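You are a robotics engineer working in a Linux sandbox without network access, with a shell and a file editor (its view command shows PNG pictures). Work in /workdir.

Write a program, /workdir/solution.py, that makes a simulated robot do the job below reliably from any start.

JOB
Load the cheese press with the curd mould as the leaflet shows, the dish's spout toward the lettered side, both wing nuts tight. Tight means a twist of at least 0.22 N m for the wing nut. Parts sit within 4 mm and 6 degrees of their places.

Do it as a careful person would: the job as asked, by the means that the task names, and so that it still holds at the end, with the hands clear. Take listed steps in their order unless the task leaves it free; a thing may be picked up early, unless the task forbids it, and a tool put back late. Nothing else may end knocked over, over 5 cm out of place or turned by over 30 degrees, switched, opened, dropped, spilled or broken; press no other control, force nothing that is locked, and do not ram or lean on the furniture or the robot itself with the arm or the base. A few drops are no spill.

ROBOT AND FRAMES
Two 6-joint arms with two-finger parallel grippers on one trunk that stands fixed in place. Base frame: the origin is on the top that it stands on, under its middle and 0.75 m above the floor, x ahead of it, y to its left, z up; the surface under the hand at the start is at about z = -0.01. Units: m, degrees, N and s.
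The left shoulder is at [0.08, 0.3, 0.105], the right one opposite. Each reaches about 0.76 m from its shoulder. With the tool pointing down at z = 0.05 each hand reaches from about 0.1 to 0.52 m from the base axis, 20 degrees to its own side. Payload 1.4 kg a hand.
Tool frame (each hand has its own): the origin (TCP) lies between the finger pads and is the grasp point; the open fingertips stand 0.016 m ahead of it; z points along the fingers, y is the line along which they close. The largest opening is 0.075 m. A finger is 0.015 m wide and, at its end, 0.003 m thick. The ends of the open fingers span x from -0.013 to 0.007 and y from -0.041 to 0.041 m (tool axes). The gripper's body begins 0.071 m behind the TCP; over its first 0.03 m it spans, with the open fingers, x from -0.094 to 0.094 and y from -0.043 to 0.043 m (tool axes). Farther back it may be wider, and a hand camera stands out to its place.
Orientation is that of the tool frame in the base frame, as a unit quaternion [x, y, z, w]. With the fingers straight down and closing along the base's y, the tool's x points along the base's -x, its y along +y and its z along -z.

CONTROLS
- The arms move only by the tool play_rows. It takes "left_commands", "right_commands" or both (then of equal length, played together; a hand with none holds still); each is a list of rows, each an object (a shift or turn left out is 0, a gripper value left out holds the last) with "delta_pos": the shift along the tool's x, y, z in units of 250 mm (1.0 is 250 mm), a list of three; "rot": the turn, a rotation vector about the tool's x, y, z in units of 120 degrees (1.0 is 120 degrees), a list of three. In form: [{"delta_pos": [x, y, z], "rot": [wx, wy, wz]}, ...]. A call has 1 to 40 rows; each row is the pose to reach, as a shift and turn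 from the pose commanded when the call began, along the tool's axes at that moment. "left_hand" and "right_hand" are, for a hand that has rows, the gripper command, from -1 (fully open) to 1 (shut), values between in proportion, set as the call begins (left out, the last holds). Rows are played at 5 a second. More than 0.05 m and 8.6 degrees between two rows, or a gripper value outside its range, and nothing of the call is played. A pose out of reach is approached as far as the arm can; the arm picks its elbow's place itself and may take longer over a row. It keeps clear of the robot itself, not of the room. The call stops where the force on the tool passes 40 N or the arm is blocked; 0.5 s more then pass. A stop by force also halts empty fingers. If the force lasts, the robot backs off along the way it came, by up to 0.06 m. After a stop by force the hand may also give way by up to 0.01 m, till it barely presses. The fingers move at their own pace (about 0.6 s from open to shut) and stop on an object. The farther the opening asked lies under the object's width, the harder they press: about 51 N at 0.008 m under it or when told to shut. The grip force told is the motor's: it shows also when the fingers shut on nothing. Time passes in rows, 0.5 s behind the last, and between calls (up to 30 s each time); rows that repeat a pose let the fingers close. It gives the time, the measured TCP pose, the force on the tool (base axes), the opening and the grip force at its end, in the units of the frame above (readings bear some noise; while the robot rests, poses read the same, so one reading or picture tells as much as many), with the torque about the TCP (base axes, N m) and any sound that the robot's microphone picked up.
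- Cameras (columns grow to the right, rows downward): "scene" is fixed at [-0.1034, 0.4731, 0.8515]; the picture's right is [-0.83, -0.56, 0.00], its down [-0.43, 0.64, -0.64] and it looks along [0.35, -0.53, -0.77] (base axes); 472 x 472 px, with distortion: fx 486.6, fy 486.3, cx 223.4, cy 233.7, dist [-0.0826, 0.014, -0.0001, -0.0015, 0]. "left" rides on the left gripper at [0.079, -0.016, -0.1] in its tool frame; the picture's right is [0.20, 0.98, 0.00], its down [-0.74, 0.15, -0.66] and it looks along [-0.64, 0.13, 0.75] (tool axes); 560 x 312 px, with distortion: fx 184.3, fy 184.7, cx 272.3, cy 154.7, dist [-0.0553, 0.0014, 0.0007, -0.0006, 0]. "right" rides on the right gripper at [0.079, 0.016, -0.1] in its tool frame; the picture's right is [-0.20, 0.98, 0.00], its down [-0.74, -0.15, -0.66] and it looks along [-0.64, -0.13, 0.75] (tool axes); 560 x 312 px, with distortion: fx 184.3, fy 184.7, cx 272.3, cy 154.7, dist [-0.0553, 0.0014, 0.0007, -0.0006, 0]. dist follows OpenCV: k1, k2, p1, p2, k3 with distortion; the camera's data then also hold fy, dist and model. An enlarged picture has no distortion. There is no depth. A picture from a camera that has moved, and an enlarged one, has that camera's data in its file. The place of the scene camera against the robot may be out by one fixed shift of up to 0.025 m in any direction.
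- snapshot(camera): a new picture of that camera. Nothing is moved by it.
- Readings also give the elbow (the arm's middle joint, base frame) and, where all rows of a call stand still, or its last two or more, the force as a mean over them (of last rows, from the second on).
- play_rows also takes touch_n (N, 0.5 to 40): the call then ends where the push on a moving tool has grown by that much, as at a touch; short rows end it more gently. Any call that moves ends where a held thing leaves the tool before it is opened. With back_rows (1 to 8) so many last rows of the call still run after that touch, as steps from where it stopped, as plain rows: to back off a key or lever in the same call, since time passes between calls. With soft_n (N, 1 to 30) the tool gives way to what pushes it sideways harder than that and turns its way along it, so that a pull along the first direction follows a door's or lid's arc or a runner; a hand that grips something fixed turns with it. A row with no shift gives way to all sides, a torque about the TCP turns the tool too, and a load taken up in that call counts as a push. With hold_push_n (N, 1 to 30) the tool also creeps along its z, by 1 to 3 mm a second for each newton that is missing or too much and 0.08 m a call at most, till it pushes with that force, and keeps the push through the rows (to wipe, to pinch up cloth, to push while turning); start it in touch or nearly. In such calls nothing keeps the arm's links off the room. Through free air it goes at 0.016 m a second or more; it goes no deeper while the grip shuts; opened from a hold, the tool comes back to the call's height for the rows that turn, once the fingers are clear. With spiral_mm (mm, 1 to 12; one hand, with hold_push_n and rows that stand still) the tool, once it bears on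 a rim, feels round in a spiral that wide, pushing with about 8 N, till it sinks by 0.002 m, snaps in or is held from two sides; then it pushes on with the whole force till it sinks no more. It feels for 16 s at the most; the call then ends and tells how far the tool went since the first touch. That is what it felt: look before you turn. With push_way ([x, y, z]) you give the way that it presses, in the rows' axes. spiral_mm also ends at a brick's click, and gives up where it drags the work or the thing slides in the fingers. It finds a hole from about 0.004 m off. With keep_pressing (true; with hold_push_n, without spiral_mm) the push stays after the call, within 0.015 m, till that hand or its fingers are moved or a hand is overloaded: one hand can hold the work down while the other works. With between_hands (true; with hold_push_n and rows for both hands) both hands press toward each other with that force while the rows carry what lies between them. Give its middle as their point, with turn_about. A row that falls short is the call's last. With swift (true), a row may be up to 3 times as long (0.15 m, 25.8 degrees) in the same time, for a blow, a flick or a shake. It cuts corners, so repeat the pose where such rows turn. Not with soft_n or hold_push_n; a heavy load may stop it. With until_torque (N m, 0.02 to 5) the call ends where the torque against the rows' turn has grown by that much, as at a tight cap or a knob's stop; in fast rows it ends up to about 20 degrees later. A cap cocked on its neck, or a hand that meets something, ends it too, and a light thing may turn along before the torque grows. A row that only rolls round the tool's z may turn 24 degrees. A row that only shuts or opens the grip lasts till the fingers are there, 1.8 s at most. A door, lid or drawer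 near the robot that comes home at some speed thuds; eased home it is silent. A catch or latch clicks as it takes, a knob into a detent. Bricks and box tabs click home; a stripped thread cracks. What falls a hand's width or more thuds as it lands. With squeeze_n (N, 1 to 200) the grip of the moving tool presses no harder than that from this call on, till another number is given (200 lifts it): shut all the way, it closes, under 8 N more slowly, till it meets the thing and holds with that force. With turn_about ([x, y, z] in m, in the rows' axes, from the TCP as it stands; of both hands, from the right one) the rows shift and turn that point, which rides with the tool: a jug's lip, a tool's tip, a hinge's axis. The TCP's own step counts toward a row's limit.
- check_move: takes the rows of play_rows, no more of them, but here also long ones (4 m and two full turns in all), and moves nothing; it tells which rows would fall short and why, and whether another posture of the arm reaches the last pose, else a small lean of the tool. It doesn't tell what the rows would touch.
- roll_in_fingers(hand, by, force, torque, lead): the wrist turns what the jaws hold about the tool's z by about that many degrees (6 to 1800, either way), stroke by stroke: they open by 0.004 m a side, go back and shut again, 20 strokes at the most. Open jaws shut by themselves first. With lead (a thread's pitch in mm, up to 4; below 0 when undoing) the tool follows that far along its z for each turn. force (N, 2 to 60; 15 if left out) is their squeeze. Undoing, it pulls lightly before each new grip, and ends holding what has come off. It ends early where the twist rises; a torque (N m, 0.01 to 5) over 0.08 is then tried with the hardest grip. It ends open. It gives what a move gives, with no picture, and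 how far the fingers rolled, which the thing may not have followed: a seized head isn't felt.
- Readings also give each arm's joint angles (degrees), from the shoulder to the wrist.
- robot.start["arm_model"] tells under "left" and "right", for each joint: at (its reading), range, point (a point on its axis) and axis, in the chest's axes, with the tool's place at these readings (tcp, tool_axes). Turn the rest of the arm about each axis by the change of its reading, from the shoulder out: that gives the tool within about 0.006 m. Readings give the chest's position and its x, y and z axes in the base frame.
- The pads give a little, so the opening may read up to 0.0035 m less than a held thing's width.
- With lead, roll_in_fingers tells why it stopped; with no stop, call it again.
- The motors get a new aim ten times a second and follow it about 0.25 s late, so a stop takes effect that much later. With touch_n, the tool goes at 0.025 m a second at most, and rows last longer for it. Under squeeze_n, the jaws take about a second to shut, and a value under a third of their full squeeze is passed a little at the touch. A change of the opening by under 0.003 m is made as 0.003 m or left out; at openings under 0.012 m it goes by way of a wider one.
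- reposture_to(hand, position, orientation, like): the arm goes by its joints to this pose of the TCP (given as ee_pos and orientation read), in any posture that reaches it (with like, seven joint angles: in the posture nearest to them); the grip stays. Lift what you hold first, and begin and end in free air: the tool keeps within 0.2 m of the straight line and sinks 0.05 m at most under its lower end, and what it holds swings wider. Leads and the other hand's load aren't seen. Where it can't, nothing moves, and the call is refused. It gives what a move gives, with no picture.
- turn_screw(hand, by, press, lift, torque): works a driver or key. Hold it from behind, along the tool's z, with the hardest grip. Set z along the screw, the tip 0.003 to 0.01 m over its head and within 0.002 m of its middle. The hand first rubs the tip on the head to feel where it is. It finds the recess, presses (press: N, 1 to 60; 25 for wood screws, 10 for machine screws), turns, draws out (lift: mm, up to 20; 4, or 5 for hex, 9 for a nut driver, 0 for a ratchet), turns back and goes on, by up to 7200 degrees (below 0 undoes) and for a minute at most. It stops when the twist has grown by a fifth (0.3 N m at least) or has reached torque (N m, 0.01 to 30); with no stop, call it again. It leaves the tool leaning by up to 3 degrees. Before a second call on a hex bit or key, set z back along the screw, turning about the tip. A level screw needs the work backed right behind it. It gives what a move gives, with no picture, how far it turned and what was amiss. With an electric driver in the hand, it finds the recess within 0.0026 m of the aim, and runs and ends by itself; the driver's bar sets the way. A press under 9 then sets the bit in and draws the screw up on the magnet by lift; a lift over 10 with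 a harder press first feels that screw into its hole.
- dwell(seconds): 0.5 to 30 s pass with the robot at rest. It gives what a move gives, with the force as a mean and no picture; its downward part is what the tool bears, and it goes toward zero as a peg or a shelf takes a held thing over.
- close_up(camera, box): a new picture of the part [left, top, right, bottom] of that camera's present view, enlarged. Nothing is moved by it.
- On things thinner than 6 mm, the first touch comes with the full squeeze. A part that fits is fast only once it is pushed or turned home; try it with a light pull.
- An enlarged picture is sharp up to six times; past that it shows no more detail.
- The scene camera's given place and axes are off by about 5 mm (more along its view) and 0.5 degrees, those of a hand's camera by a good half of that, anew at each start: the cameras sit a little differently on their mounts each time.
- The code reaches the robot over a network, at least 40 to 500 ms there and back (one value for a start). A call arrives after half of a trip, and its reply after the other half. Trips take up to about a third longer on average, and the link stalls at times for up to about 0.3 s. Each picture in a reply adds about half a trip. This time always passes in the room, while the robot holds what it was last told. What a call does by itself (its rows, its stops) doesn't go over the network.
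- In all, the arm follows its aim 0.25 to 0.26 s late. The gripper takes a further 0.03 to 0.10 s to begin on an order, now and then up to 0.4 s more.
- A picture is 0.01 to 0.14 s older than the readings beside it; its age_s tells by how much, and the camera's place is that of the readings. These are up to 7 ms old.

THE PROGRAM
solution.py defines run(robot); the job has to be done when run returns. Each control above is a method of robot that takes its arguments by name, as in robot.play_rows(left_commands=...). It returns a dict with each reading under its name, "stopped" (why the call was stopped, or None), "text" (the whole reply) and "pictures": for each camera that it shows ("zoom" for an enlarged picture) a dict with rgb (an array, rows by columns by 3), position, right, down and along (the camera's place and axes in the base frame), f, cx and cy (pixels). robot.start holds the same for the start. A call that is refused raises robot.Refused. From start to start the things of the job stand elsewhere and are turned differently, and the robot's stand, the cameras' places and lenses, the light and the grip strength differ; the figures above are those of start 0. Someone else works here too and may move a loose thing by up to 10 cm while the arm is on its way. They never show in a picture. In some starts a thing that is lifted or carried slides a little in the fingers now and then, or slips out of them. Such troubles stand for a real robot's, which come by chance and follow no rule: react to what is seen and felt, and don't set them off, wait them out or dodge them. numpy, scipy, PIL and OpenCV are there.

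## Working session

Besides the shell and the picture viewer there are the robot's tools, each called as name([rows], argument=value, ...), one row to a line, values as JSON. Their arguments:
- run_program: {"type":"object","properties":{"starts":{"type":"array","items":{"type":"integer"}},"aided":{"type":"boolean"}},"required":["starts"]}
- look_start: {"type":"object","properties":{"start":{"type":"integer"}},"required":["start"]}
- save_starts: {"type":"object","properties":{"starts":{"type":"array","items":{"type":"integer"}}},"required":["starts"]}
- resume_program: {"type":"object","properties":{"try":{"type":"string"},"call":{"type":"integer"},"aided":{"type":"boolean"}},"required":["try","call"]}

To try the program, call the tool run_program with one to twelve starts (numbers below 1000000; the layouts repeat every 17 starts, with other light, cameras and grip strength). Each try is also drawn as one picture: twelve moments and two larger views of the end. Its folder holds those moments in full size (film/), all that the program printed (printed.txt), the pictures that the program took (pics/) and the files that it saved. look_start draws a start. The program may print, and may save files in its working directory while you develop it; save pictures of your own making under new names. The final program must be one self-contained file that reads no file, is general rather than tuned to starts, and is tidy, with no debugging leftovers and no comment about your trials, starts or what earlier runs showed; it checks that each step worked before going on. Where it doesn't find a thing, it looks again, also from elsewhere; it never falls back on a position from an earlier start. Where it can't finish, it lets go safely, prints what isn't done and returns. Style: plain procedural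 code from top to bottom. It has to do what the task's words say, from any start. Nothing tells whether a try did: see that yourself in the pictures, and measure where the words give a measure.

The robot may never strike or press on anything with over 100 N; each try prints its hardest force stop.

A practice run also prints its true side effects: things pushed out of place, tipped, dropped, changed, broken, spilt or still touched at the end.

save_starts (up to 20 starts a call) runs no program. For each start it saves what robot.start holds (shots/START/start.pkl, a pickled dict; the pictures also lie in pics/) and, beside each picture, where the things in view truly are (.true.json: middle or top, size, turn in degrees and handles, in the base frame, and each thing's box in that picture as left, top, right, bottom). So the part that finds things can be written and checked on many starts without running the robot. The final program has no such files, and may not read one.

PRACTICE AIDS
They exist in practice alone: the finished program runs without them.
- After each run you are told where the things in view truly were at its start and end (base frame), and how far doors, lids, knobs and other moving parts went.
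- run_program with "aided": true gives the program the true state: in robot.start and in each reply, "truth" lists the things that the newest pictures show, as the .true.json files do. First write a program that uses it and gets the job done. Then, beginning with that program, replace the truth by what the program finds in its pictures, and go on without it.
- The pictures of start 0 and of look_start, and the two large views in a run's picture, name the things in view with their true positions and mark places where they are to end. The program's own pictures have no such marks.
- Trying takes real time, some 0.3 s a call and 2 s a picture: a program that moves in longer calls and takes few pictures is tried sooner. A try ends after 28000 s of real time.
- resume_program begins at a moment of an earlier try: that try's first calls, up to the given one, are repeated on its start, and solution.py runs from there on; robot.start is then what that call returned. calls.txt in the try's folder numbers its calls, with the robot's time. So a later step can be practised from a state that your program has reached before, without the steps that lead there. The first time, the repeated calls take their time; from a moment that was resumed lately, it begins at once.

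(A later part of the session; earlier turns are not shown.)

```bash
cd /workdir && ls && wc -l src/*.py dev/*.py tools/* && cat src/a_geometry.py src/b_shapes.py
```

```text
dev
pics
runs
shots
solution.py
src
start0
tools
    88 src/a_geometry.py
   141 src/b_shapes.py
   223 src/c_vision.py
   115 src/d_kinematics.py
   193 src/e_space.py
   160 src/f_robot.py
   172 src/g_looking.py
   135 src/h_finding.py
    97 src/i_choosing.py
   296 src/j_handling.py
    36 dev/base0.py
    29 dev/base1.py
    25 dev/e1.py
    26 dev/e10.py
    19 dev/e11.py
     9 dev/e2.py
    30 dev/e3.py
    21 dev/e4.py
    28 dev/e5.py
    45 dev/e6.py
    23 dev/e7.py
     8 dev/e8.py
    12 dev/e9.py
    10 dev/log.py
    74 dev/old_d_kinematics.py
    60 dev/trace.py
     3 tools/brief.sh
     5 tools/build.sh
    70 tools/dbg.py
    50 tools/dim.py
    29 tools/ev_plan.py
    21 tools/ev_scene.py
    24 tools/fake.py
    38 tools/kin.py
    14 tools/mont.py
    13 tools/show.py
     9 tools/sub.py
  2351 total
"""Loads the cheese press: dish, mould, follower, block, bar and two wing nuts.

Every part has a small model of its edges. The scene camera finds the parts on
the table; the hand cameras fit the models again from close by, so that each
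grip and each placing is steered by what the hand itself sees.
"""
import cv2
import numpy as np
from scipy.spatial import ConvexHull
from scipy.spatial.transform import Rotation

# ---------------------------------------------------------------- frames

UP = np.array([0.0, 0.0, 1.0])
DOWN = np.diag([-1.0, 1.0, -1.0, 1.0])


def shift(x=0.0, y=0.0, z=0.0):
    T = np.eye(4)
    T[:3, 3] = x, y, z
    return T


def turn(x=0.0, y=0.0, z=0.0):
    """The frame turned by a rotation vector in degrees."""
    T = np.eye(4)
    T[:3, :3] = cv2.Rodrigues(np.radians([x, y, z]))[0]
    return T


def turns(axis, degrees):
    """A frame for each of the angles, turned about the x, y or z axis (0, 1 or 2)."""
    a = np.radians(degrees)
    T = np.tile(np.eye(4), np.shape(a) + (1, 1))
    i, j = (axis + 1) % 3, (axis + 2) % 3
    T[..., i, i] = T[..., j, j] = np.cos(a)
    T[..., i, j], T[..., j, i] = -np.sin(a), np.sin(a)
    return T


def inv(T):
    U = np.eye(4)
    U[:3, :3] = T[:3, :3].T
    U[:3, 3] = -T[:3, :3].T @ T[:3, 3]
    return U


def carry(T, points):
    return np.asarray(points) @ T[:3, :3].T + T[:3, 3]


def rotvec(T):
    return Rotation.from_matrix(T[:3, :3]).as_rotvec(degrees=True)


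def yaw_of(T):
    return np.degrees(np.arctan2(T[1, 0] - T[0, 1], T[0, 0] + T[1, 1]))


def tilt_of(T):
    return np.degrees(np.arccos(np.clip(T[2, 2], -1, 1)))


def upright(T, z=None):
    """The frame T stood level, at height z if given."""
    return shift(T[0, 3], T[1, 3], T[2, 3] if z is None else z) @ turn(z=yaw_of(T))


def nudged(T, step):
    """T moved about its own origin by a shift (m) and a turn (degrees) in the outer axes."""
    U = turn(*step[3:]) @ T
    U[:3, 3] = T[:3, 3] + step[:3]
    return U


def gap(A, B):
    """The step for nudged() that takes A to B."""
    return np.r_[B[:3, 3] - A[:3, 3], rotvec(B @ inv(A))]


def wrap(angle):
    return (angle + 180) % 360 - 180


def unit(v):
    return v / np.maximum(np.linalg.norm(v, axis=-1, keepdims=True), 1e-12)


# ---------------------------------------------------------------- shapes
# A part's frame lies in the middle of its foot, z up. An edge is a set of rows
# (point, tangent, outward direction, radius, facing, light):
#   radius  above 0 for the axis of a round body whose two contours are meant
#   facing  1 or -1 if it shows only where its outward side faces the eye or faces away
#   light   1 or -1 if the outer or the inner side is known to be the lighter one

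BASE_TOP, ROD_TOP, ROD_Y = 0.030, 0.170, 0.095


def ring(r, z, facing=0, light=0, y=0.0, n=None):
    a = np.linspace(0, 2 * np.pi, n or max(16, int(r * 1300)), endpoint=False)
    c, s, o = np.cos(a), np.sin(a), np.zeros(len(a))
    return np.c_[r * c, y + r * s, o + z, -s, c, o, c, s, o, o, o + facing, o + light]


def line(p, q, out, facing=0, light=0, radius=0.0, pitch=0.005):
    p, q = np.array(p, float), np.array(q, float)
    n = max(3, int(np.linalg.norm(q - p) / pitch))
    points = p + np.outer((np.arange(n) + 0.5) / n, q - p)
    return np.c_[points, np.tile(np.r_[unit(q - p), out, radius, facing, light], (n, 1))]


def tube(p, q, radius, light=0, pitch=0.005):
    return np.vstack([line(p, q, (0, 0, 0), 0, light, s * radius, pitch) for s in (1, -1)])


def oblong(a, b, z, edge, **how):
    """The four sides of a level rectangle with half sides a and b, made by edge()."""
    sides = [((s * a, -b, z), (s * a, b, z), (s, 0, 0)) for s in (1, -1)]
    sides += [((-a, s * b, z), (a, s * b, z), (0, s, 0)) for s in (1, -1)]
    return np.vstack([edge(*(side if edge is line else side[:2]), **how) for side in sides])


def corners(xs, ys, zs):
    return np.array([(x, y, z) for x in xs for y in ys for z in zs], float)


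def shape(edges, cans=(), lumps=()):
    """cans are upright tubes (y, inner r, outer r, foot, top), lumps convex sets of points."""
    return dict(edges=np.vstack(edges) if len(edges) else np.zeros((0, 12)), cans=list(cans),
                lumps=[np.unique(ConvexHull(p).equations.round(6), axis=0) for p in lumps])


def wing_edges():
    corner = [(0.0135, 0.003), (0.0215, 0.013), (0.0215, 0.018), (0.019, 0.0225), (0.0145, 0.0235), (0.009, 0.015)]
    edges = []
    for s in (1, -1):
        for (r0, z0), (r1, z1) in zip(corner, corner[1:]):
            edges.append(tube((s * (r0 - 0.001), 0, z0), (s * (r1 - 0.001), 0, z1), 0.002, pitch=0.002))
    return edges


def board_edges():
    corner = carry(BOARD, [(0, -0.21, 0), (0, -0.21, 0.297), (0, 0.21, 0.297), (0, 0.21, 0)])
    return [line(p, q, unit(p + q - 2 * corner.mean(0)), pitch=0.008) for p, q in zip(corner, np.roll(corner, 1, 0))]


RODS = (ROD_Y, -ROD_Y)
BOARD = shift(z=0.008) @ turn(y=30.5)
SPOUT = [line((0.060, s * y, 0.020), (0.088, s * y, 0.020), (0, s, 0), light=k, pitch=0.002)
         for s in (1, -1) for y, k in ((0.011, -1), (0.009, 1))]
SHAPES = dict(
    leaflet=shape(board_edges(), [], [carry(BOARD, corners((0.001, 0.01), (-0.21, 0.21), (0, 0.297)))]),
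    press=shape(
        [oblong(0.067, 0.127, 0.027, tube, radius=0.003),
         oblong(0.069, 0.129, 0.029, line, facing=1, light=-1, pitch=0.012),
         ring(0.066, 0.034, -1), ring(0.0592, 0.034, 1), ring(0.0592, 0.030, -1, -1), ring(0.066, 0.030, 1, 1)]
        + [ring(0.0085, 0.032, y=y) for y in RODS]
        + [tube((0, y, 0.04), (0, y, 0.168), 0.004) for y in RODS]
        + [ring(0.003, ROD_TOP, light=-1, y=y) for y in RODS],
        [(y, 0, 0.0038, 0.03, 0.169) for y in RODS],
        [corners((-0.068, 0.068), (-0.128, 0.128), (0, 0.0285))]),
    dish=shape(
        [ring(0.058, 0.020, light=-1), ring(0.0562, 0.020, light=1), ring(0.0445, 0.0025, -1, -1),
         ring(0.045, 0.007, -1, 1), ring(0.058, 0.0025, 1)] + SPOUT,
        [(0, 0.0565, 0.0578, 0, 0.0197), (0, 0, 0.0578, 0, 0.002)],
        [corners((0.058, 0.088), (-0.0105, 0.0105), (0.011, 0.019))]),
    mould=shape(
        [ring(0.0425, 0.080, light=-1), ring(0.040, 0.080, light=1), ring(0.0425, 0.001, 1),
         tube((0, 0, 0.004), (0, 0, 0.078), 0.0425)],
        [(0, 0.0403, 0.0422, 0, 0.0797), (0, 0, 0.0422, 0, 0.052)]),
    follower=shape(
        [ring(0.038, 0.008, light=0), ring(0.038, 0.0015, 1), ring(0.009, 0.028, light=-1),
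         ring(0.011, 0.008, 1, 1), tube((0, 0, 0.010), (0, 0, 0.026), 0.011, 1, 0.003)],
        [(0, 0, 0.0377, 0, 0.0077), (0, 0, 0.0107, 0, 0.026)]),
    block=shape(
        [ring(0.0237, 0.050, n=60), ring(0.024, 0.0005, 1, n=60), tube((0, 0, 0.002), (0, 0, 0.048), 0.024, pitch=0.003)],
        [(0, 0, 0.0235, 0, 0.0495)]),
    bar=shape(
        [oblong(0.019, 0.120, 0.018, line, light=0, pitch=0.004), oblong(0.019, 0.120, 0.0, line, facing=1, pitch=0.008)]
        + [ring(0.005, 0.018, light=1, y=y, n=20) for y in RODS],
        [], [corners((-0.0187, 0.0187), (-0.1197, 0.1197), (0, 0.0177))]),
    nut=shape(
        [ring(0.0042, 0.013, light=1, n=24), ring(0.0078, 0.013, light=-1, n=24), ring(0.012, 0.002, -1, n=32),
         ring(0.012, 0.0, 1, n=32)] + wing_edges(),
        [(0, 0, 0.0076, 0, 0.0127), (0, 0, 0.0117, 0, 0.0017)],
        [np.array([(s * r, y, z) for y in (-0.0015, 0.0015) for r, z in
                   ((0.008, 0.003), (0.013, 0.003), (0.0205, 0.013), (0.019, 0.0215), (0.0145, 0.0225), (0.008, 0.013))])
         for s in (1, -1)]))


def outline(body, eye):
    """Points, tangents, outward directions and light sides of the edges as seen from eye."""
    e = body['edges']
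    P, along, out = e[:, :3].copy(), e[:, 3:6], e[:, 6:9].copy()
    k = e[:, 9] != 0
    sight = eye - P[k]
    sight -= along[k] * np.sum(sight * along[k], 1, keepdims=True)
    lean = np.minimum(np.abs(e[k, 9:10]) / np.linalg.norm(sight, axis=1, keepdims=True), 0.99)
    out[k] = np.sign(e[k, 9:10]) * np.cross(along[k], unit(sight)) * np.sqrt(1 - lean ** 2) + unit(sight) * lean
    P[k] += np.abs(e[k, 9:10]) * out[k]
    shown = e[:, 10] * np.sum(out * (eye - P), 1) >= 0
    shown &= ~hidden(body, eye, P)
    return P[shown], along[shown], out[shown], e[shown, 11]


def hidden(body, eye, P):
    """Which of the points P the body hides from eye (all in the body's frame)."""
    ray = eye - P
    ray = np.where(np.abs(ray) < 1e-9, 1e-9, ray)
    result = np.zeros(len(P), bool)
    for y, inner, outer, foot, top in body['cans']:
        slab = np.sort([(foot - P[:, 2]) / ray[:, 2], (top - P[:, 2]) / ray[:, 2]], axis=0)
        off = P[:, :2] - (0, y)
        a = np.sum(ray[:, :2] ** 2, 1)
        mid = -np.sum(off * ray[:, :2], 1) / a
        miss = np.sum(off ** 2, 1) / a - mid ** 2
        wide, narrow = (np.sqrt(np.maximum(r * r / a - miss, 0)) for r in (outer, inner))
        first = np.maximum(np.maximum(slab[0], mid - wide), 0)
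        last = np.minimum(np.minimum(slab[1], mid + wide), 1)
        result |= (first < last) & ((first < mid - narrow) | (last > mid + narrow))
    for planes in body['lumps']:
        rate = ray @ planes[:, :3].T
        cut = -(P @ planes[:, :3].T + planes[:, 3]) / np.where(np.abs(rate) < 1e-12, 1e-12, rate)
        first = np.maximum(np.where(rate < 0, cut, 0).max(1), 0)
        last = np.minimum(np.where(rate >= 0, cut, 1).min(1), 1)
        result |= first < last
    return result
```

```bash
cd /workdir && cat src/c_vision.py src/d_kinematics.py
```

```text
# ---------------------------------------------------------------- pictures

def make_view(picture):
    T = np.eye(4)
    u, _, vt = np.linalg.svd(np.array([picture['right'], picture['down'], picture['along']]).T)
    T[:3, :3], T[:3, 3] = u @ vt, picture['position']
    rgb = np.asarray(picture['rgb'], np.float32) / 255
    lab = cv2.GaussianBlur(cv2.cvtColor(rgb, cv2.COLOR_RGB2LAB), (0, 0), 0.9)
    return dict(T=T, lab=lab, rgb=rgb, f=np.array([picture['f'], picture.get('fy', picture['f'])]),
                centre=np.array([picture['cx'], picture['cy']]), dist=picture.get('dist'), cover=[])


def pixel(view, P):
    q = carry(inv(view['T']), P)
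    xy = q[..., :2] / np.maximum(q[..., 2:], 1e-3)
    if view['dist'] is not None:
        r2 = np.minimum(np.sum(xy ** 2, -1, keepdims=True), 5.0)
        xy = xy * (1 + view['dist'][0] * r2 + view['dist'][1] * r2 ** 2)
    return xy * view['f'] + view['centre']


def in_picture(view, uv, border=2):
    h, w = view['lab'].shape[:2]
    return np.all((uv >= border) & (uv < (w - 1 - border, h - 1 - border)), axis=-1)


def sample(image, uv):
    uv = np.asarray(uv, np.float32)
    return cv2.remap(image, uv[..., 0], uv[..., 1], cv2.INTER_LINEAR, borderMode=cv2.BORDER_REPLICATE)


def traced(view, body, T, others=()):
    """The body's visible edge points at pose T: place, pixel, outward normal in the picture, light side."""
    eye = view['T'][:3, 3]
    P, along, out, light = outline(body, carry(inv(T), eye))
    P, along, out = carry(T, P), along @ T[:3, :3].T, out @ T[:3, :3].T
    uv = pixel(view, P)
    shown = in_picture(view, uv, 4)
    for other, U in list(others) + view['cover']:
        shown &= ~hidden(other, carry(inv(U), eye), carry(inv(U), P))
    way = pixel(view, P + 1e-4 * along) - uv
    normal = unit(way[:, ::-1] * (1, -1))
    normal *= np.sign(np.sum(normal * (pixel(view, P + 1e-4 * out) - uv), 1) + 1e-12)[:, None]
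    return P[shown], uv[shown], normal[shown], light[shown]


def edge_profiles(view, uv, normal, light, reach):
    """Across each edge point: where the picture has edges that run the same way, and how clear they are."""
    s = np.arange(-np.ceil(reach) - 1, np.ceil(reach) + 1.1, 1.0)
    spots = uv[:, None] + normal[:, None] * s[:, None]
    side = 1.5 * normal[:, None, ::-1] * (1, -1)
    a, b, c = (sample(view['lab'], spots + k * side) for k in (-1, 0, 1))
    across = np.gradient(a + b + c, axis=1) / 3
    size = np.linalg.norm(across, axis=2)
    lengthwise = np.linalg.norm(c - a, axis=2) / 3
    clear = size ** 2 / (size ** 2 + 1.5 ** 2 + 3 * lengthwise ** 2) * (0.6 + 0.4 * size / (size + 5))
    clear *= np.where(light[:, None] * across[..., 0] < 0, 0.1, 1.0)
    left, mid, right = size[:, :-2], size[:, 1:-1], size[:, 2:]
    peak = (mid >= left) & (mid > right) & in_picture(view, spots[:, 1:-1], 1)
    where = s[1:-1] + np.clip(0.5 * (right - left) / np.maximum(2 * mid - left - right, 1e-6), -0.5, 0.5)
    return where, clear[:, 1:-1] * peak


def spread_of(across, up, tilt, yaw):
    """The covariance of a pose that may be off by so many m and degrees."""
    return np.diag(np.maximum([across, across, up, tilt, tilt, yaw], 1e-5) ** 2)


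def refine(views, body, T, cov, reach=0.006, others=(), anchor=None):
    """Fits the body's edges to the pictures from pose T on; cov tells how far it may be from anchor.

    Gives the pose, the share of its edges that were found, and the information
    that the pictures hold on the pose.
    """
    anchor = T if anchor is None else anchor
    prior = np.linalg.inv(cov)
    share, info = 0.0, np.zeros((6, 6))
    for width in np.r_[np.geomspace(reach, 0.0008, 5), 0.0004]:
        rows = []
        for view in views:
            P, uv, normal, light = traced(view, body, T, others)
            if len(P) < 4:
                continue
            rate = np.stack([np.sum((pixel(view, P + 1e-4 * e) - uv) * normal, 1) / 1e-4 for e in np.eye(3)], 1)
            J = np.c_[rate, np.radians(np.cross(P - T[:3, 3], rate))]
            spread = np.maximum(0.5 * width * np.linalg.norm(rate, axis=1), 0.8)
            rows.append((J, spread, *edge_profiles(view, uv, normal, light, min(2.5 * spread.max() + 1, 60))))
        if not rows:
            return T, 0.0, np.zeros((6, 6))
        step, offset = np.zeros(6), gap(anchor, T)
        for _ in range(8):
            info, pull, found = np.zeros((6, 6)), np.zeros(6), []
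            for J, spread, where, clear in rows:
                miss = where - (J @ step)[:, None]
                vote = clear * np.exp(-0.5 * (miss / spread[:, None]) ** 2)
                total = vote.sum(1)
                weight = total / (total + 0.3) / (3 * spread ** 2)
                info += J.T @ (J * weight[:, None])
                pull += J.T @ (weight * np.sum(vote * miss, 1) / (total + 1e-9))
                found.append(np.max(clear * np.exp(-0.5 * (miss / (spread[:, None] + 0.4)) ** 4), 1))
            step += np.linalg.solve(info + prior, pull - prior @ (offset + step))
        T, share = nudged(T, step), float(np.mean(np.concatenate(found)))
    return T, share, info


def agreement(view, body, T, others=(), within=0.001):
    """The share of the body's edges that the picture shows within so much of pose T."""
    _, uv, normal, light = traced(view, body, T, others)
    if len(uv) < 4:
        return 0.0
    reach = max(1.2, within * view['f'][0] / np.linalg.norm(T[:3, 3] - view['T'][:3, 3]))
    where, clear = edge_profiles(view, uv, normal, light, 1.5 * reach)
    return float(np.sum(np.max(clear * np.exp(-0.5 * (where / reach) ** 2), 1)) / (len(uv) + 5))


def slide(view, body, T, span, turns=(0,), others=(), keep=3):
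    """The best few poses for the body's edges within span of T, shifted level and turned about the vertical."""
    scale = view['f'][0] / np.linalg.norm(T[:3, 3] - view['T'][:3, 3])
    pitch = max(span / 14, 1.2 / scale)
    lab = cv2.GaussianBlur(view['lab'], (0, 0), max(0.5, 0.25 * pitch * scale))
    field = cv2.GaussianBlur(edge_field(lab), (0, 0), 0.5 * pitch * scale)
    n = int(np.ceil(span / pitch))
    grid = np.stack(np.meshgrid(*[np.arange(-n, n + 1) * pitch] * 2, [0.0]), -1).reshape(-1, 3)
    tried = []
    for angle in turns:
        U = nudged(T, np.r_[0, 0, 0, 0, 0, angle])
        P, _, normal, light = traced(dict(view, lab=np.empty((10 ** 5, 10 ** 5, 0)), centre=view['centre'] + 5e4), body, U, others)
        if len(P) < 8:
            continue
        P, normal = P[::len(P) // 150 + 1], normal[::len(P) // 150 + 1]
        uv = pixel(view, P + grid[:, None])
        double = np.c_[normal[:, 0] ** 2 - normal[:, 1] ** 2, 2 * normal[:, 0] * normal[:, 1]]
        score = np.mean(np.sum(sample(field, uv) * double, 2) * in_picture(view, uv), 1)
        tried += [(score[k], np.r_[grid[k], 0, 0, angle]) for k in np.argsort(-score)[:40]]
    best = []
    for _, step in sorted(tried, key=lambda t: -t[0]):
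        if all(np.linalg.norm(step[:2] - b[:2]) > 2.5 * pitch or abs(step[5] - b[5]) > 12 for b in best):
            best.append(step)
            if len(best) == keep:
                break
    return [nudged(T, step) for step in best]


def edge_field(lab):
    """Thin edges as vectors of twice their direction's angle, so that either light side counts alike."""
    gx, gy = (cv2.Sobel(lab, cv2.CV_32F, *k, scale=0.125) for k in ((1, 0), (0, 1)))
    field = np.dstack([np.sum(gx * gx - gy * gy, 2), np.sum(2 * gx * gy, 2)])
    power = np.sum(gx * gx + gy * gy, 2)
    return field / (power + cv2.GaussianBlur(power, (0, 0), 3) + 1.0)[..., None]


def plan_view(view, z, pitch):
    """The picture as seen from straight above, true for things at height z, and each cell's place."""
    X, Y = np.meshgrid(np.arange(-0.15, 0.80, pitch), np.arange(-0.92, 0.92, pitch))
    P = np.dstack([X, Y, np.full_like(X, z)])
    uv = pixel(view, P)
    seen = in_picture(view, uv) & (carry(inv(view['T']), P)[..., 2] > 0.03)
    scale = view['f'][0] / abs(view['T'][2, 3] - z)
    return sample(cv2.GaussianBlur(view['lab'], (0, 0), max(0.3, 0.25 * pitch * scale)), uv), seen, P


def likeness(kind, lab):
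    """From 0 to 1, how well colours suit the part's top."""
    L, a, b = lab[..., 0], lab[..., 1], lab[..., 2]
    chroma = np.hypot(a, b)
    if kind == 'follower':
        return np.clip((-b - 10) / 12, 0, 1)
    if kind == 'nut':
        return np.clip((b - 16) / 16, 0, 1) * np.clip((b - a) / 12, 0, 1)
    if kind in ('dish', 'mould'):
        return np.clip((L - 25) / 25, 0, 1) * np.clip((38 - chroma) / 14, 0, 1) * np.clip((b + 25) / 10, 0, 1)
    if kind == 'block':
        return np.clip((a + b + 4) / 10, 0, 1)
    return np.clip((a + b - 2) / 12, 0, 1) * np.clip((L - 15) / 15, 0, 1)


# The height of each part's clearest level outline, and the turns that are searched.
OUTLINES = dict(press=(0.030, range(-90, 90, 4)), dish=(0.020, [0]), mould=(0.080, [0]), follower=(0.008, [0]),
                block=(0.050, [0]), bar=(0.018, range(-90, 90, 3)), nut=(0.011, [0]))


def sightings(view, kind, table, count):
    """The likeliest places of a part anywhere on the table, as (score, pose), best first."""
    z, turns = OUTLINES[kind]
    pitch = 0.002 if kind in ('nut', 'block') else 0.003
    lab, seen, P = plan_view(view, table + z, pitch)
    colour = likeness(kind, lab).astype(np.float32)
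    if kind == 'nut':
        yellow = np.where(seen, lab[..., 2] + 30 * colour, 0).astype(np.float32)
        spot = yellow - cv2.morphologyEx(yellow, cv2.MORPH_OPEN, np.ones((17, 17), np.uint8))
        best = cv2.GaussianBlur(spot, (0, 0), 3.5) / 40
        angle = np.zeros_like(best)
    else:
        field = cv2.GaussianBlur(edge_field(lab) * seen[..., None], (0, 0), 0.8).astype(np.float32)
        e = SHAPES[kind]['edges']
        e = e[(np.abs(e[:, 2] - z) < 0.0045) & (e[:, 5] == 0)]
        if kind == 'dish':
            e = e[np.hypot(e[:, 0], e[:, 1]) < 0.059]
        n = int(np.hypot(e[:, 0], e[:, 1]).max() / pitch) + 2
        best, angle = np.zeros(seen.shape, np.float32), np.zeros(seen.shape)
        for a in turns:
            R = turn(z=a)
            cells = np.round(carry(R, e[:, :3]) / pitch).astype(int) + n
            across = 2 * (np.arctan2(e[:, 4], e[:, 3]) + np.radians(a + 90))
            score = 0
            for k, part in enumerate((np.cos(across), np.sin(across))):
                kernel = np.zeros((2 * n + 1, 2 * n + 1), np.float32)
                np.add.at(kernel, (cells[:, 1], cells[:, 0]), part / len(e))
                score = score + cv2.filter2D(field[..., k], -1, kernel, borderType=cv2.BORDER_CONSTANT)
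            angle[score > best] = a
            best = np.maximum(best, score)
        best = 3 * best * (0.2 + 0.8 * cv2.blur(colour, (9, 9)))
    best = best * seen * (np.hypot(P[..., 0] - 0.06, np.abs(P[..., 1]) - 0.3) < 0.70)
    found = []
    for _ in range(count):
        k = np.unravel_index(np.argmax(best), best.shape)
        if best[k] <= 0:
            break
        found.append((float(best[k]), shift(P[k][0], P[k][1], table) @ turn(z=angle[k])))
        best[np.linalg.norm(P - P[k], axis=2) < 0.035] = 0
    return found


# ---------------------------------------------------------------- the arms' reach
# The world's frame is the scene camera's, with the table at z = 0. ERRORS holds
# what is known of the robot's place in it, and for each arm of the shift and the
# joint offsets in its readings; every fit in a hand camera's picture improves it.

HANDS = ('left', 'right')
ARMS = {}
ERRORS = {}


def other_than(hand):
    return HANDS[1 - HANDS.index(hand)]


def learn_arms(start):
    """Takes the link lengths and joint ranges from the robot's own model."""
    of_arm = [0.005, 0.005, 0.003, 0.8, 0.7, 1.3, 2.6, 1.7, 2.5]
    causes = np.diag(np.r_[0.014, 0.014, 0.004, of_arm, of_arm])
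    for hand, side, first in zip(HANDS, (1, -1), (3, 12)):
        model = start['arm_model'][hand]
        point = np.array(model['point']) + start['chest position']
        tcp = np.array(model['tcp']) + start['chest position']
        axes, bend_axis = np.array(model['tool_axes']), np.array(model['axis'][5])
        wrist = point[5] + bend_axis * ((point[6] - point[5]) @ bend_axis)
        fore = point[4] - point[3]
        ARMS[hand] = dict(
            foot=point[0, :2], shoulder=(np.linalg.norm(point[1, :2] - point[0, :2]), point[1, 2]),
            upper=np.linalg.norm(point[3] - point[1]), fore=np.linalg.norm(fore),
            crank=np.degrees(np.arctan2(np.hypot(*fore[:2]), fore[2])) - model['at'][1] - model['at'][3],
            link=np.linalg.norm(wrist - point[4]), wrist=axes @ (wrist - tcp),
            range=np.array(model['range'])[[0, 1, 3, 4, 5, 6]].T, side=side,
            shift=slice(first, first + 3), offsets=slice(first + 3, first + 9))
        # Straight ahead of the shoulder, the readings place the fingertips well in spite of the offsets.
        arm, ahead = ARMS[hand], joints(hand, shift(0.38, 0.3 * side, 0.1) @ DOWN)
        levers = links(hand, ahead + np.eye(6))[1][:, :3, 3] - links(hand, ahead)[1][:3, 3]
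        causes[arm['shift']] -= levers.T @ causes[arm['offsets']]
    ERRORS.update(mean=np.r_[0, 0, 0.005, np.zeros(18)], cov=causes @ causes.T)


def links(hand, q):
    """The places of shoulder, elbow and both wrist joints, and the tool's pose, in the robot's frame."""
    arm = ARMS[hand]
    side, q = arm['side'], np.asarray(q, float)
    swing = np.radians(-side * q[..., :1])
    out = np.concatenate([np.cos(swing), np.sin(swing), 0 * swing], -1)
    places = [np.r_[arm['foot'], arm['shoulder'][1]] + arm['shoulder'][0] * out]
    slopes = np.cumsum(q[..., 1:4], -1) + (0, arm['crank'], 0)
    for k, length in enumerate((arm['upper'], arm['fore'], arm['link'])):
        slope = np.radians(slopes[..., k:k + 1])
        places.append(places[-1] + length * (out * np.sin(slope) + UP * np.cos(slope)))
    T = turns(2, -side * q[..., 0]) @ turns(1, slopes[..., 2]) @ turns(0, side * (90 - q[..., 4])) @ turns(2, -side * q[..., 5])
    T[..., :3, 3] = places[-1] - T[..., :3, :3] @ arm['wrist']
    return np.stack(places, -2), T


def joints(hand, T):
    """The joint angles for tool poses T in the robot's frame."""
    arm = ARMS[hand]
    W = T[..., :3, :3] @ arm['wrist'] + T[..., :3, 3]
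    away = W[..., :2] - arm['foot']
    radius = np.linalg.norm(away, axis=-1)
    out = np.concatenate([away / radius[..., None], 0 * W[..., :1]], -1)
    across = np.cross(UP, out)
    x, y, z = (T[..., :3, k] for k in range(3))
    pitch = np.arctan2(np.sum(z * out, -1), z[..., 2]) % (2 * np.pi)
    bend = np.arcsin(np.clip(np.sum(z * across, -1), -1, 1))
    roll = np.arctan2(np.sum(x * across, -1), np.sum(y * across, -1))
    r = radius - arm['link'] * np.sin(pitch) - arm['shoulder'][0]
    h = W[..., 2] - arm['link'] * np.cos(pitch) - arm['shoulder'][1]
    a, b = arm['upper'], arm['fore']
    stretch = (r * r + h * h - a * a - b * b) / (2 * a * b)
    elbow = np.arccos(np.clip(stretch, -1, 1))
    lift = np.arctan2(r, h) - np.arctan2(b * np.sin(elbow), a + b * np.cos(elbow))
    side, crank = arm['side'], np.radians(arm['crank'])
    return np.degrees(np.stack([-side * np.arctan2(out[..., 1], out[..., 0]), lift, elbow - crank,
                                pitch - lift - elbow + crank, np.pi / 2 + side * bend, -side * roll], -1))


def stand(hand=None, errors=None):
    """The robot's frame in the world, or that of an arm's readings."""
    errors = ERRORS['mean'] if errors is None else errors
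    return shift(*errors[:3] + (errors[ARMS[hand]['shift']] if hand else 0))


def tool(hand, q=None, errors=None):
    """Where the tool truly is in the world at the joint readings q (the present ones if left out)."""
    errors = ERRORS['mean'] if errors is None else errors
    q = ARMS[hand]['q'] if q is None else q
    return stand(hand, errors) @ links(hand, q + errors[ARMS[hand]['offsets']])[1]


def angles(hand, T):
    """The joint readings at which the tool is at the world poses T."""
    return joints(hand, inv(stand(hand)) @ T) - ERRORS['mean'][ARMS[hand]['offsets']]


def spare(hand, q):
    """By how many degrees the joints stay within their ranges, and short of a stretched elbow."""
    low, high = ARMS[hand]['range']
    return np.minimum(q - low - (0, 0, 8, 0, 0, 0), high - q).min(-1)


def bearing(hand, p):
    away = np.asarray(p)[..., :2] - ARMS[hand]['foot'] - ERRORS['mean'][:2]
    return np.degrees(np.arctan2(away[..., 1], away[..., 0]))


def leaned(hand, T, about=None, room=3.0):
    """The joint readings for T, tipped outward about a point as far as the wrist needs to reach it."""
    about = T[:3, 3] if about is None else about
    way = turn(z=bearing(hand, carry(T, ARMS[hand]['wrist'])))
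    q = angles(hand, shift(*about) @ way @ turns(1, -np.arange(0, 60.1, 0.5)) @ inv(way) @ shift(*-about) @ T)
    return q[np.argmax(np.minimum(spare(hand, q * (0, 1, 1, 1, 1, 0)), room))]
```

```bash
cd /workdir && cat src/e_space.py src/f_robot.py
```

```text
# ---------------------------------------------------------------- room to move
# A solid is a frame and an upright prism in it: the half sides a and b of its
# plan, the radius by which that is rounded outward, and its height.

THINGS = {}
BULK = dict(
    press=[(shift(), 0.07, 0.13, 0, 0.034), (shift(), 0.012, 0.155, 0, 0.008)]
    + [(shift(y=y), 0, 0, 0.004, ROD_TOP) for y in RODS],
    dish=[(shift(), 0, 0, 0.058, 0.02), (shift(0.073, 0, 0.011), 0.015, 0.011, 0, 0.009)],
    mould=[(shift(), 0, 0, 0.0425, 0.08)],
    follower=[(shift(), 0, 0, 0.038, 0.008), (shift(), 0, 0, 0.011, 0.028)],
    block=[(shift(), 0, 0, 0.024, 0.05)],
    bar=[(shift(), 0.019, 0.12, 0, 0.018)],
    nut=[(shift(), 0, 0, 0.012, 0.013), (shift(z=0.003), 0.0195, 0, 0.002, 0.0205)],
    leaflet=[(BOARD @ shift(0.03), 0.035, 0.215, 0, 0.3), (shift(0.095), 0.1, 0.215, 0, 0.01)])
PARTS = ('dish', 'mould', 'follower', 'block', 'bar', 'first nut', 'second nut')
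PLACED = []


def kind_of(name):
    return name.split()[-1]


def pose_of(name):
    return next((tool(hand) @ arm['hold'] for hand, arm in ARMS.items() if arm['load'] == name), THINGS[name])


def height_of(name):
    return max(frame[2, 3] + height for frame, *_, height in BULK[kind_of(name)])


def beam(p, q, radius):
    """A round solid from p to q."""
    z = unit(np.subtract(q, p))
    x = unit(np.cross(z, (0.1, 1.0, 0.01)))
    T = shift(*p)
    T[:3, :3] = np.c_[x, np.cross(z, x), z]
    return T, 0, 0, radius, np.linalg.norm(np.subtract(q, p))


def arm_beams(hand, q=None):
    q = ARMS[hand]['q'] if q is None else q
    places = carry(stand(hand), links(hand, q + ERRORS['mean'][ARMS[hand]['offsets']])[0])
    ends = carry(tool(hand, q), [(-0.044, 0, -0.2), (-0.044, 0, -0.09), (-0.02, 0, -0.03), (-0.09, 0, -0.078),
                                 (0.005, 0, -0.078), (0.1, 0, -0.11)])
    return [beam(places[0], places[1], 0.045), beam(places[1] + 0.02 * UP, places[2], 0.05),
            beam(places[2], places[3], 0.045), beam(ends[0], ends[1], 0.04), beam(ends[1], ends[2], 0.05),
            beam(ends[3], ends[4], 0.045), beam(ends[1], ends[5], 0.015)]


def fixtures(more=0.0):
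    """The camera's pole and the arms' feet, their upright parts thicker by more."""
    here = stand()
    found = [(here @ shift(z=-0.01), 0, 0, 0.058, 0.055), beam(*carry(here, [(0, 0, 0), (-0.01, 0, 0.12)]), 0.04),
             beam(*carry(here, [(0, 0, 0.05), (-0.1, 0, 0.6)]), 0.035 + more)]
    for hand in HANDS:
        foot = here @ shift(*ARMS[hand]['foot'], -0.01)
        found += [(foot, 0.037, 0.1, 0, 0.028), (foot, 0, 0, 0.048 + more, 0.15)]
    return found


def solids(hand=None, skip=()):
    """Everything that the hand must keep clear of, but for the things in skip."""
    found = fixtures(0.01) + [beam for other in HANDS if hand not in (None, other) for beam in arm_beams(other)]
    if 'table' not in skip:
        found.append((shift(z=-0.1), 2, 2, 0, 0.1))
    for name, T in THINGS.items():
        if name not in skip:
            found += [(T @ frame, *sizes) for frame, *sizes in BULK[kind_of(name)]]
    return found


def distance(P, obstacles):
    """How far each of the points lies outside the solids."""
    result = np.full(P.shape[:-1], 1.0, np.float32)
    P = P.astype(np.float32)
    for T, a, b, radius, height in obstacles:
        U = inv(T).astype(np.float32)
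        x, y, z = (P @ U[k, :3] + U[k, 3] for k in range(3))
        x, y = np.abs(x) - a, np.abs(y) - b
        side = np.hypot(np.maximum(x, 0), np.maximum(y, 0)) + np.minimum(np.maximum(x, y), 0) - radius
        end = np.maximum(-z, z - height)
        result = np.minimum(result, np.hypot(np.maximum(side, 0), np.maximum(end, 0)) + np.minimum(np.maximum(side, end), 0))
    return result


def finger_balls(opening):
    half = [(0.0005, 0.0015, 0.012, 0.004), (0.002, 0.002, 0.002, 0.005), (-0.009, 0.001, 0.001, 0.005),
            (0.001, 0.003, -0.013, 0.007), (-0.02, 0.002, -0.014, 0.006), (-0.002, 0.006, -0.031, 0.01),
            (-0.033, 0.003, -0.031, 0.008), (-0.006, 0.011, -0.052, 0.014), (-0.05, 0.003, -0.049, 0.01),
            (-0.075, 0.003, -0.058, 0.01)]
    return np.array([(x, s * (opening / 2 + y), z, r) for x, y, z, r in half for s in (1, -1)])


def body_balls(hand):
    eye = ARMS[hand]['mount'][:3, 3]
    return np.array([(x, y, -0.077, 0.014) for x in np.linspace(-0.082, -0.005, 5) for y in (-0.031, -0.01, 0.01, 0.031)]
                    + [(-0.045, 0, z, 0.033) for z in (-0.11, -0.14, -0.17)]
                    + [(x, eye[1] * (x + 0.02) / 0.1, -0.113, 0.012) for x in (-0.005, 0.015, 0.035, 0.055, 0.072)]
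                    + [(0.088, eye[1], -0.11, 0.02)])


def skin(kind, T):
    """Points, as balls without a radius, all over a part at pose T."""
    points = []
    for frame, a, b, radius, height in BULK[kind]:
        plan = np.array([(u, v) for u in np.linspace(-a - radius, a + radius, int((a + radius) / 0.011) + 2)
                         for v in np.linspace(-b - radius, b + radius, int((b + radius) / 0.011) + 2)])
        core = np.clip(plan, (-a, -b), (a, b))
        plan = core + unit(plan - core) * np.minimum(np.linalg.norm(plan - core, axis=1, keepdims=True), radius)
        points += [carry(frame, np.c_[plan, np.full(len(plan), z)]) for z in np.linspace(0, height, int(height / 0.04) + 2)]
    points = carry(T, np.vstack(points))
    return np.c_[points, np.zeros(len(points))]


def ball_room(T, balls, obstacles):
    """For each tool pose T, the least room that the balls riding on it leave."""
    P = balls[:, :3] @ np.swapaxes(T[..., :3, :3], -1, -2) + T[..., None, :3, 3]
    return (distance(P, obstacles) - balls[:, 3]).min(-1)


def arm_room(hand, q, obstacles):
    """For each row of joint readings, the least room around the gripper's body and the arm's links."""
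    places = carry(stand(hand), links(hand, q + ERRORS['mean'][ARMS[hand]['offsets']])[0])
    shoulder, elbow, wrist, bend = (places[..., k:k + 1, :] for k in range(4))
    T, balls = tool(hand, q), body_balls(hand)
    motor = bend + 0.06 * unit(np.cross(T[..., None, :3, 2], np.cross(bend - wrist, wrist - elbow)))
    on_links = np.concatenate([elbow + (wrist - elbow) * np.linspace(0, 1, 6)[:, None], bend, motor], -2)
    P = balls[:, :3] @ np.swapaxes(T[..., :3, :3], -1, -2) + T[..., None, :3, 3]
    upper = elbow - shoulder
    nearest = shoulder + upper * np.clip(np.sum((P - shoulder) * upper, -1) / ARMS[hand]['upper'] ** 2, 0, 1)[..., None]
    own = np.linalg.norm(P - nearest, axis=-1) - balls[:, 3] - 0.052
    return np.min([ball_room(T, balls, obstacles), own.min(-1), distance(on_links, obstacles).min(-1) - 0.038], 0)


def paced(hand, path, pace):
    """The path of joint angles with steps put in, so that none is longer than pace times a plain row."""
    rows = [path[0]]
    for a, b in zip(path, path[1:]):
        T = links(hand, np.linspace(a, b, 5))[1]
        shifts = np.linalg.norm(np.diff(T[:, :3, 3], axis=0), axis=1)
        turned = np.degrees(np.linalg.norm(np.diff(T[:, :3, :3], axis=0), axis=(1, 2))) / np.sqrt(2)
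        count = 4 * max(shifts.max() / 0.03, turned.max() / 5.4, np.abs(b - a).max() / 32) / pace
        rows += list(np.linspace(a, b, max(1, int(np.ceil(count))) + 1)[1:])
    return np.array(rows)


def ways_to(hand, goal):
    """Some paths to the joint readings goal: straight, over the top at several heights, and bowed in or out."""
    def displaced(q, height, outward=0.0):
        T = tool(hand, q)
        way = turn(z=bearing(hand, T[:3, 3]))[:3, 0]
        return leaned(hand, shift(*(outward * way + max(height - T[2, 3], 0) * UP)) @ T)

    start = ARMS[hand]['q']
    ways, up, down = [[start, goal]], [start], [goal]
    for height in np.arange(min(tool(hand, q)[2, 3] for q in (start, goal)) + 0.025, 0.36, 0.025):
        up = up + [displaced(start, height)] * int(height > tool(hand, start)[2, 3])
        down = [displaced(goal, height)] * int(height > tool(hand, goal)[2, 3]) + down
        ways += [up + [goal], [start] + down, up + down]
        for outward in (-0.14, -0.07, 0.07):
            bow = [displaced(up[-1] + (down[0] - up[-1]) * share, height, outward) for share in (0.2, 0.8)]
            ways += [up + bow + down, [start] + bow + [goal], up + bow + [goal], [start] + bow + down]
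    return [paced(hand, np.array(way), 0.6) for way in ways if spare(hand, np.array(way)[1:-1]).min(initial=9) > 2]


def route(hand, goal, margin=0.028):
    """The shortest way to the joint readings goal that keeps clear of everything, or None."""
    arm = ARMS[hand]
    balls, obstacles = finger_balls(arm['opening']), solids(hand, [arm['load']])
    if arm['load']:
        balls = np.vstack([balls, skin(kind_of(arm['load']), arm['hold'])])
    # A loose part may have been put anywhere since it was seen, so the way keeps above them all if it can.
    clutter = [(shift(), 2, 2, 0, max([0] + [height_of(name) for name in PARTS if name not in PLACED + [arm['load']]]))]

    def need(room, slope, most):
        return np.minimum(np.minimum(room[0] + slope, room[-1] + slope[-1] - slope) - 0.002, most)

    best, least = None, 0.5
    for way in sorted(ways_to(hand, goal), key=len):
        T = tool(hand, way)
        room = np.minimum(ball_room(T, balls, obstacles), arm_room(hand, way, obstacles))
        wanted = need(room, 0.002 * np.arange(len(way)), margin)
        height = ball_room(T, balls, clutter)
        gone = np.r_[0, np.cumsum(np.linalg.norm(np.diff(T[:, :2, 3], axis=0), axis=1))]
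        short = max(np.max((wanted - room) / np.maximum(wanted, 0.005)), np.max(need(height, 0.6 * gone, 0.015) - height) / 0.2)
        if short < least:
            best, least = way[1:], short
        if short < 0.02:
            break
    return best


# ---------------------------------------------------------------- moving

NOW = {}
FRICTION = np.array([0.5, 0.85, 0.95, 0.9, 0.65, 0.65])  # degrees by which a joint trails its aim
WIDEST = 0.075


class Trouble(Exception):
    """A step can't be done."""


def note(reply):
    NOW.update(reply)
    for hand in HANDS:
        T = shift(*NOW[hand + '_ee_pos'])
        T[:3, :3] = Rotation.from_quat(NOW[hand + '_orientation']).as_matrix()
        ARMS[hand].update(q=joints(hand, T), opening=NOW[hand + '_opening'])
    return reply


def loosen(hand, degrees):
    """Lets the joints' offsets drift a little, as they do with posture and load, and the first by its backlash."""
    k = np.arange(21)[ARMS[hand]['offsets']]
    ERRORS['cov'][k, k] += np.maximum(degrees * np.array([0.5, 0.6, 0.7, 1, 1, 1]), (0.15, 0, 0, 0, 0, 0)) ** 2


def steady(robot, hand):
    """Commands the pose that the arm is in, after a stop has left its aim unknown."""
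    arm = ARMS[hand]
    arm.update(aim=in_range(hand, arm['q'] + arm['sag']), lead=np.zeros(6))
    T = links(hand, arm['aim'])[1]
    try:
        note(robot.reposture_to(hand=hand, position=T[:3, 3].tolist(), like=list(NOW[hand + '_joint angles']),
                                orientation=Rotation.from_matrix(T[:3, :3]).as_quat().tolist()))
    except robot.Refused:
        arm['aim'] = arm['q']


def play(robot, hand, aims, **how):
    """Plays joint aims as rows; False if the robot stopped short."""
    arm = ARMS[hand]
    for first in range(0, len(aims), 40):
        part = aims[first:first + 40]
        steps = inv(links(hand, arm['aim'])[1]) @ links(hand, part)[1]
        rows = [dict(delta_pos=(T[:3, 3] / 0.25).tolist(), rot=(rotvec(T) / 120).tolist()) for T in steps]
        before = arm['q']
        reply = note(robot.play_rows(**{hand + '_commands': rows}, **how))
        loosen(hand, min(0.06 * np.sqrt(np.abs(arm['q'] - before).max()), 0.4))
        if reply['stopped'] or 'out of reach' in reply['text']:
            arm['halt'] = reply['stopped'] or 'out of reach'
            steady(robot, hand)
            return False
        arm['aim'] = part[-1]
    return True


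def in_range(hand, q):
    low, high = ARMS[hand]['range']
    return np.clip(q, low + 1.2, high - 1.2)


def drive(robot, hand, path, pace=1.0, free=True, **how):
    """Takes the arm through a path of joint readings, each joint's aim leading it by its friction.

    In free air, some of what it then still trails by is taken for sag and made up for from there on.
    """
    arm = ARMS[hand]
    q = paced(hand, np.vstack([arm['q'], path]), pace)
    aims = [arm['aim']]
    for step, goal in zip(np.diff(q, axis=0), q[1:]):
        arm['lead'] = np.clip(arm['lead'] + 8 * step, -FRICTION, FRICTION)
        aims.append(in_range(hand, goal + arm['lead'] + arm['sag']))
    done = play(robot, hand, paced(hand, np.array(aims + aims[-1:]), 1.5)[1:], **how)
    if done and free:
        arm['sag'] += 0.3 * np.clip(arm['aim'] - arm['q'] - arm['lead'] - arm['sag'], -2, 2)
    return done


def glide(robot, hand, T, pace=0.4, **how):
    """Moves the tool to T in a straight line."""
    here = tool(hand)
    step = gap(here, T)
    count = int(np.linalg.norm(step[:3]) / 0.012 + np.linalg.norm(step[3:]) / 5) + 1
    path = [leaned(hand, nudged(here, step * k / count), room=2.0) for k in range(1, count + 1)]
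    return drive(robot, hand, path, pace, **how)


def ease(robot, hand, goal, free=True, rows=20):
    """A short, exact move: the joints' aims quiver about the goal less and less, which undoes their friction."""
    arm = ARMS[hand]
    k = np.arange(rows)[:, None]
    middle = arm['q'] + (goal - arm['q']) * np.minimum((k + 1) / (0.4 * rows), 1) + arm['sag']
    quiver = FRICTION * (1, 1, -1, 1, 1, 1) * (1.3 - 0.8 * k / rows) * (-1) ** (k // 2)
    aims = in_range(hand, np.vstack([middle + quiver, middle[-1]]))
    arm['lead'] = np.zeros(6)
    done = play(robot, hand, paced(hand, np.vstack([arm['aim'], aims]), 1.5)[1:])
    if done and free:
        arm['sag'] += 0.85 * np.clip(arm['aim'] - arm['q'] - arm['sag'], -1.5, 1.5)
    return done


def settle(robot, hand, T, within=0.001, marks=((0, 0, 0.01),), tries=4):
    """Corrects the tool's pose till some points that ride on it are within so much of their places; gives the miss."""
    goal = leaned(hand, T, carry(T, marks).mean(0), 2.5)
    T = tool(hand, goal)
    if np.linalg.norm(gap(tool(hand), T)[:3]) > 0.008:
        glide(robot, hand, T)
    sag = ARMS[hand]['sag'].copy()
    for attempt in range(tries + 1):
        off = np.linalg.norm((carry(tool(hand), marks) - carry(T, marks)) * (1, 1, 0.6), axis=1).max()
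        if off < within and np.linalg.norm(gap(tool(hand), T)[3:]) < 0.4 + 600 * within or attempt == tries:
            break
        if not ease(robot, hand, goal):
            break
    if off > within + 0.002:
        ARMS[hand]['sag'] = sag
    return off


def jaws(robot, hand, opening, squeeze=200):
    how = {hand + '_hand': float(np.clip(1 - 2 * opening / WIDEST, -1, 1)), 'squeeze_n': squeeze}
    play(robot, hand, np.tile(ARMS[hand]['aim'], (3, 1)), **how)


def travel(robot, hand, goal):
    """Goes to the joint readings goal by a clear way, with the other arm out of it; False if it was held up."""
    arm = ARMS[hand]
    if goal is not arm['rest']:
        park(robot, other_than(hand))
    way, sag = route(hand, goal), arm['sag'].copy()
    if way is None:
        raise Trouble(f'there is no clear way for the {hand} arm')
    arm['parked'] = False
    start = arm['q']
    there = drive(robot, hand, way, 0.8 if arm['load'] else 1.2)
    if there and np.linalg.norm(gap(tool(hand), tool(hand, goal))[:3]) > 0.035:
        arm['sag'] = sag
        passed = np.vstack([start, way[:np.argmin(np.linalg.norm(way - arm['q'], axis=1))]])
        drive(robot, hand, passed[::-1][:5], 0.6, free=False)
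        return False
    return there


def park(robot, hand):
    if not ARMS[hand]['parked']:
        ARMS[hand]['parked'] = travel(robot, hand, ARMS[hand]['rest'])


def wake(robot):
    """Sets up what is kept of the robot."""
    learn_arms(robot.start)
    note(robot.start)
    THINGS.clear()
    PLACED.clear()
    for hand, arm in ARMS.items():
        arm.update(aim=arm['q'], lead=np.zeros(6), sag=np.zeros(6), load=None, hold=None, parked=False, sighted=False,
                   halt=None, shunned=[])
    learn_cameras(robot.start)
```

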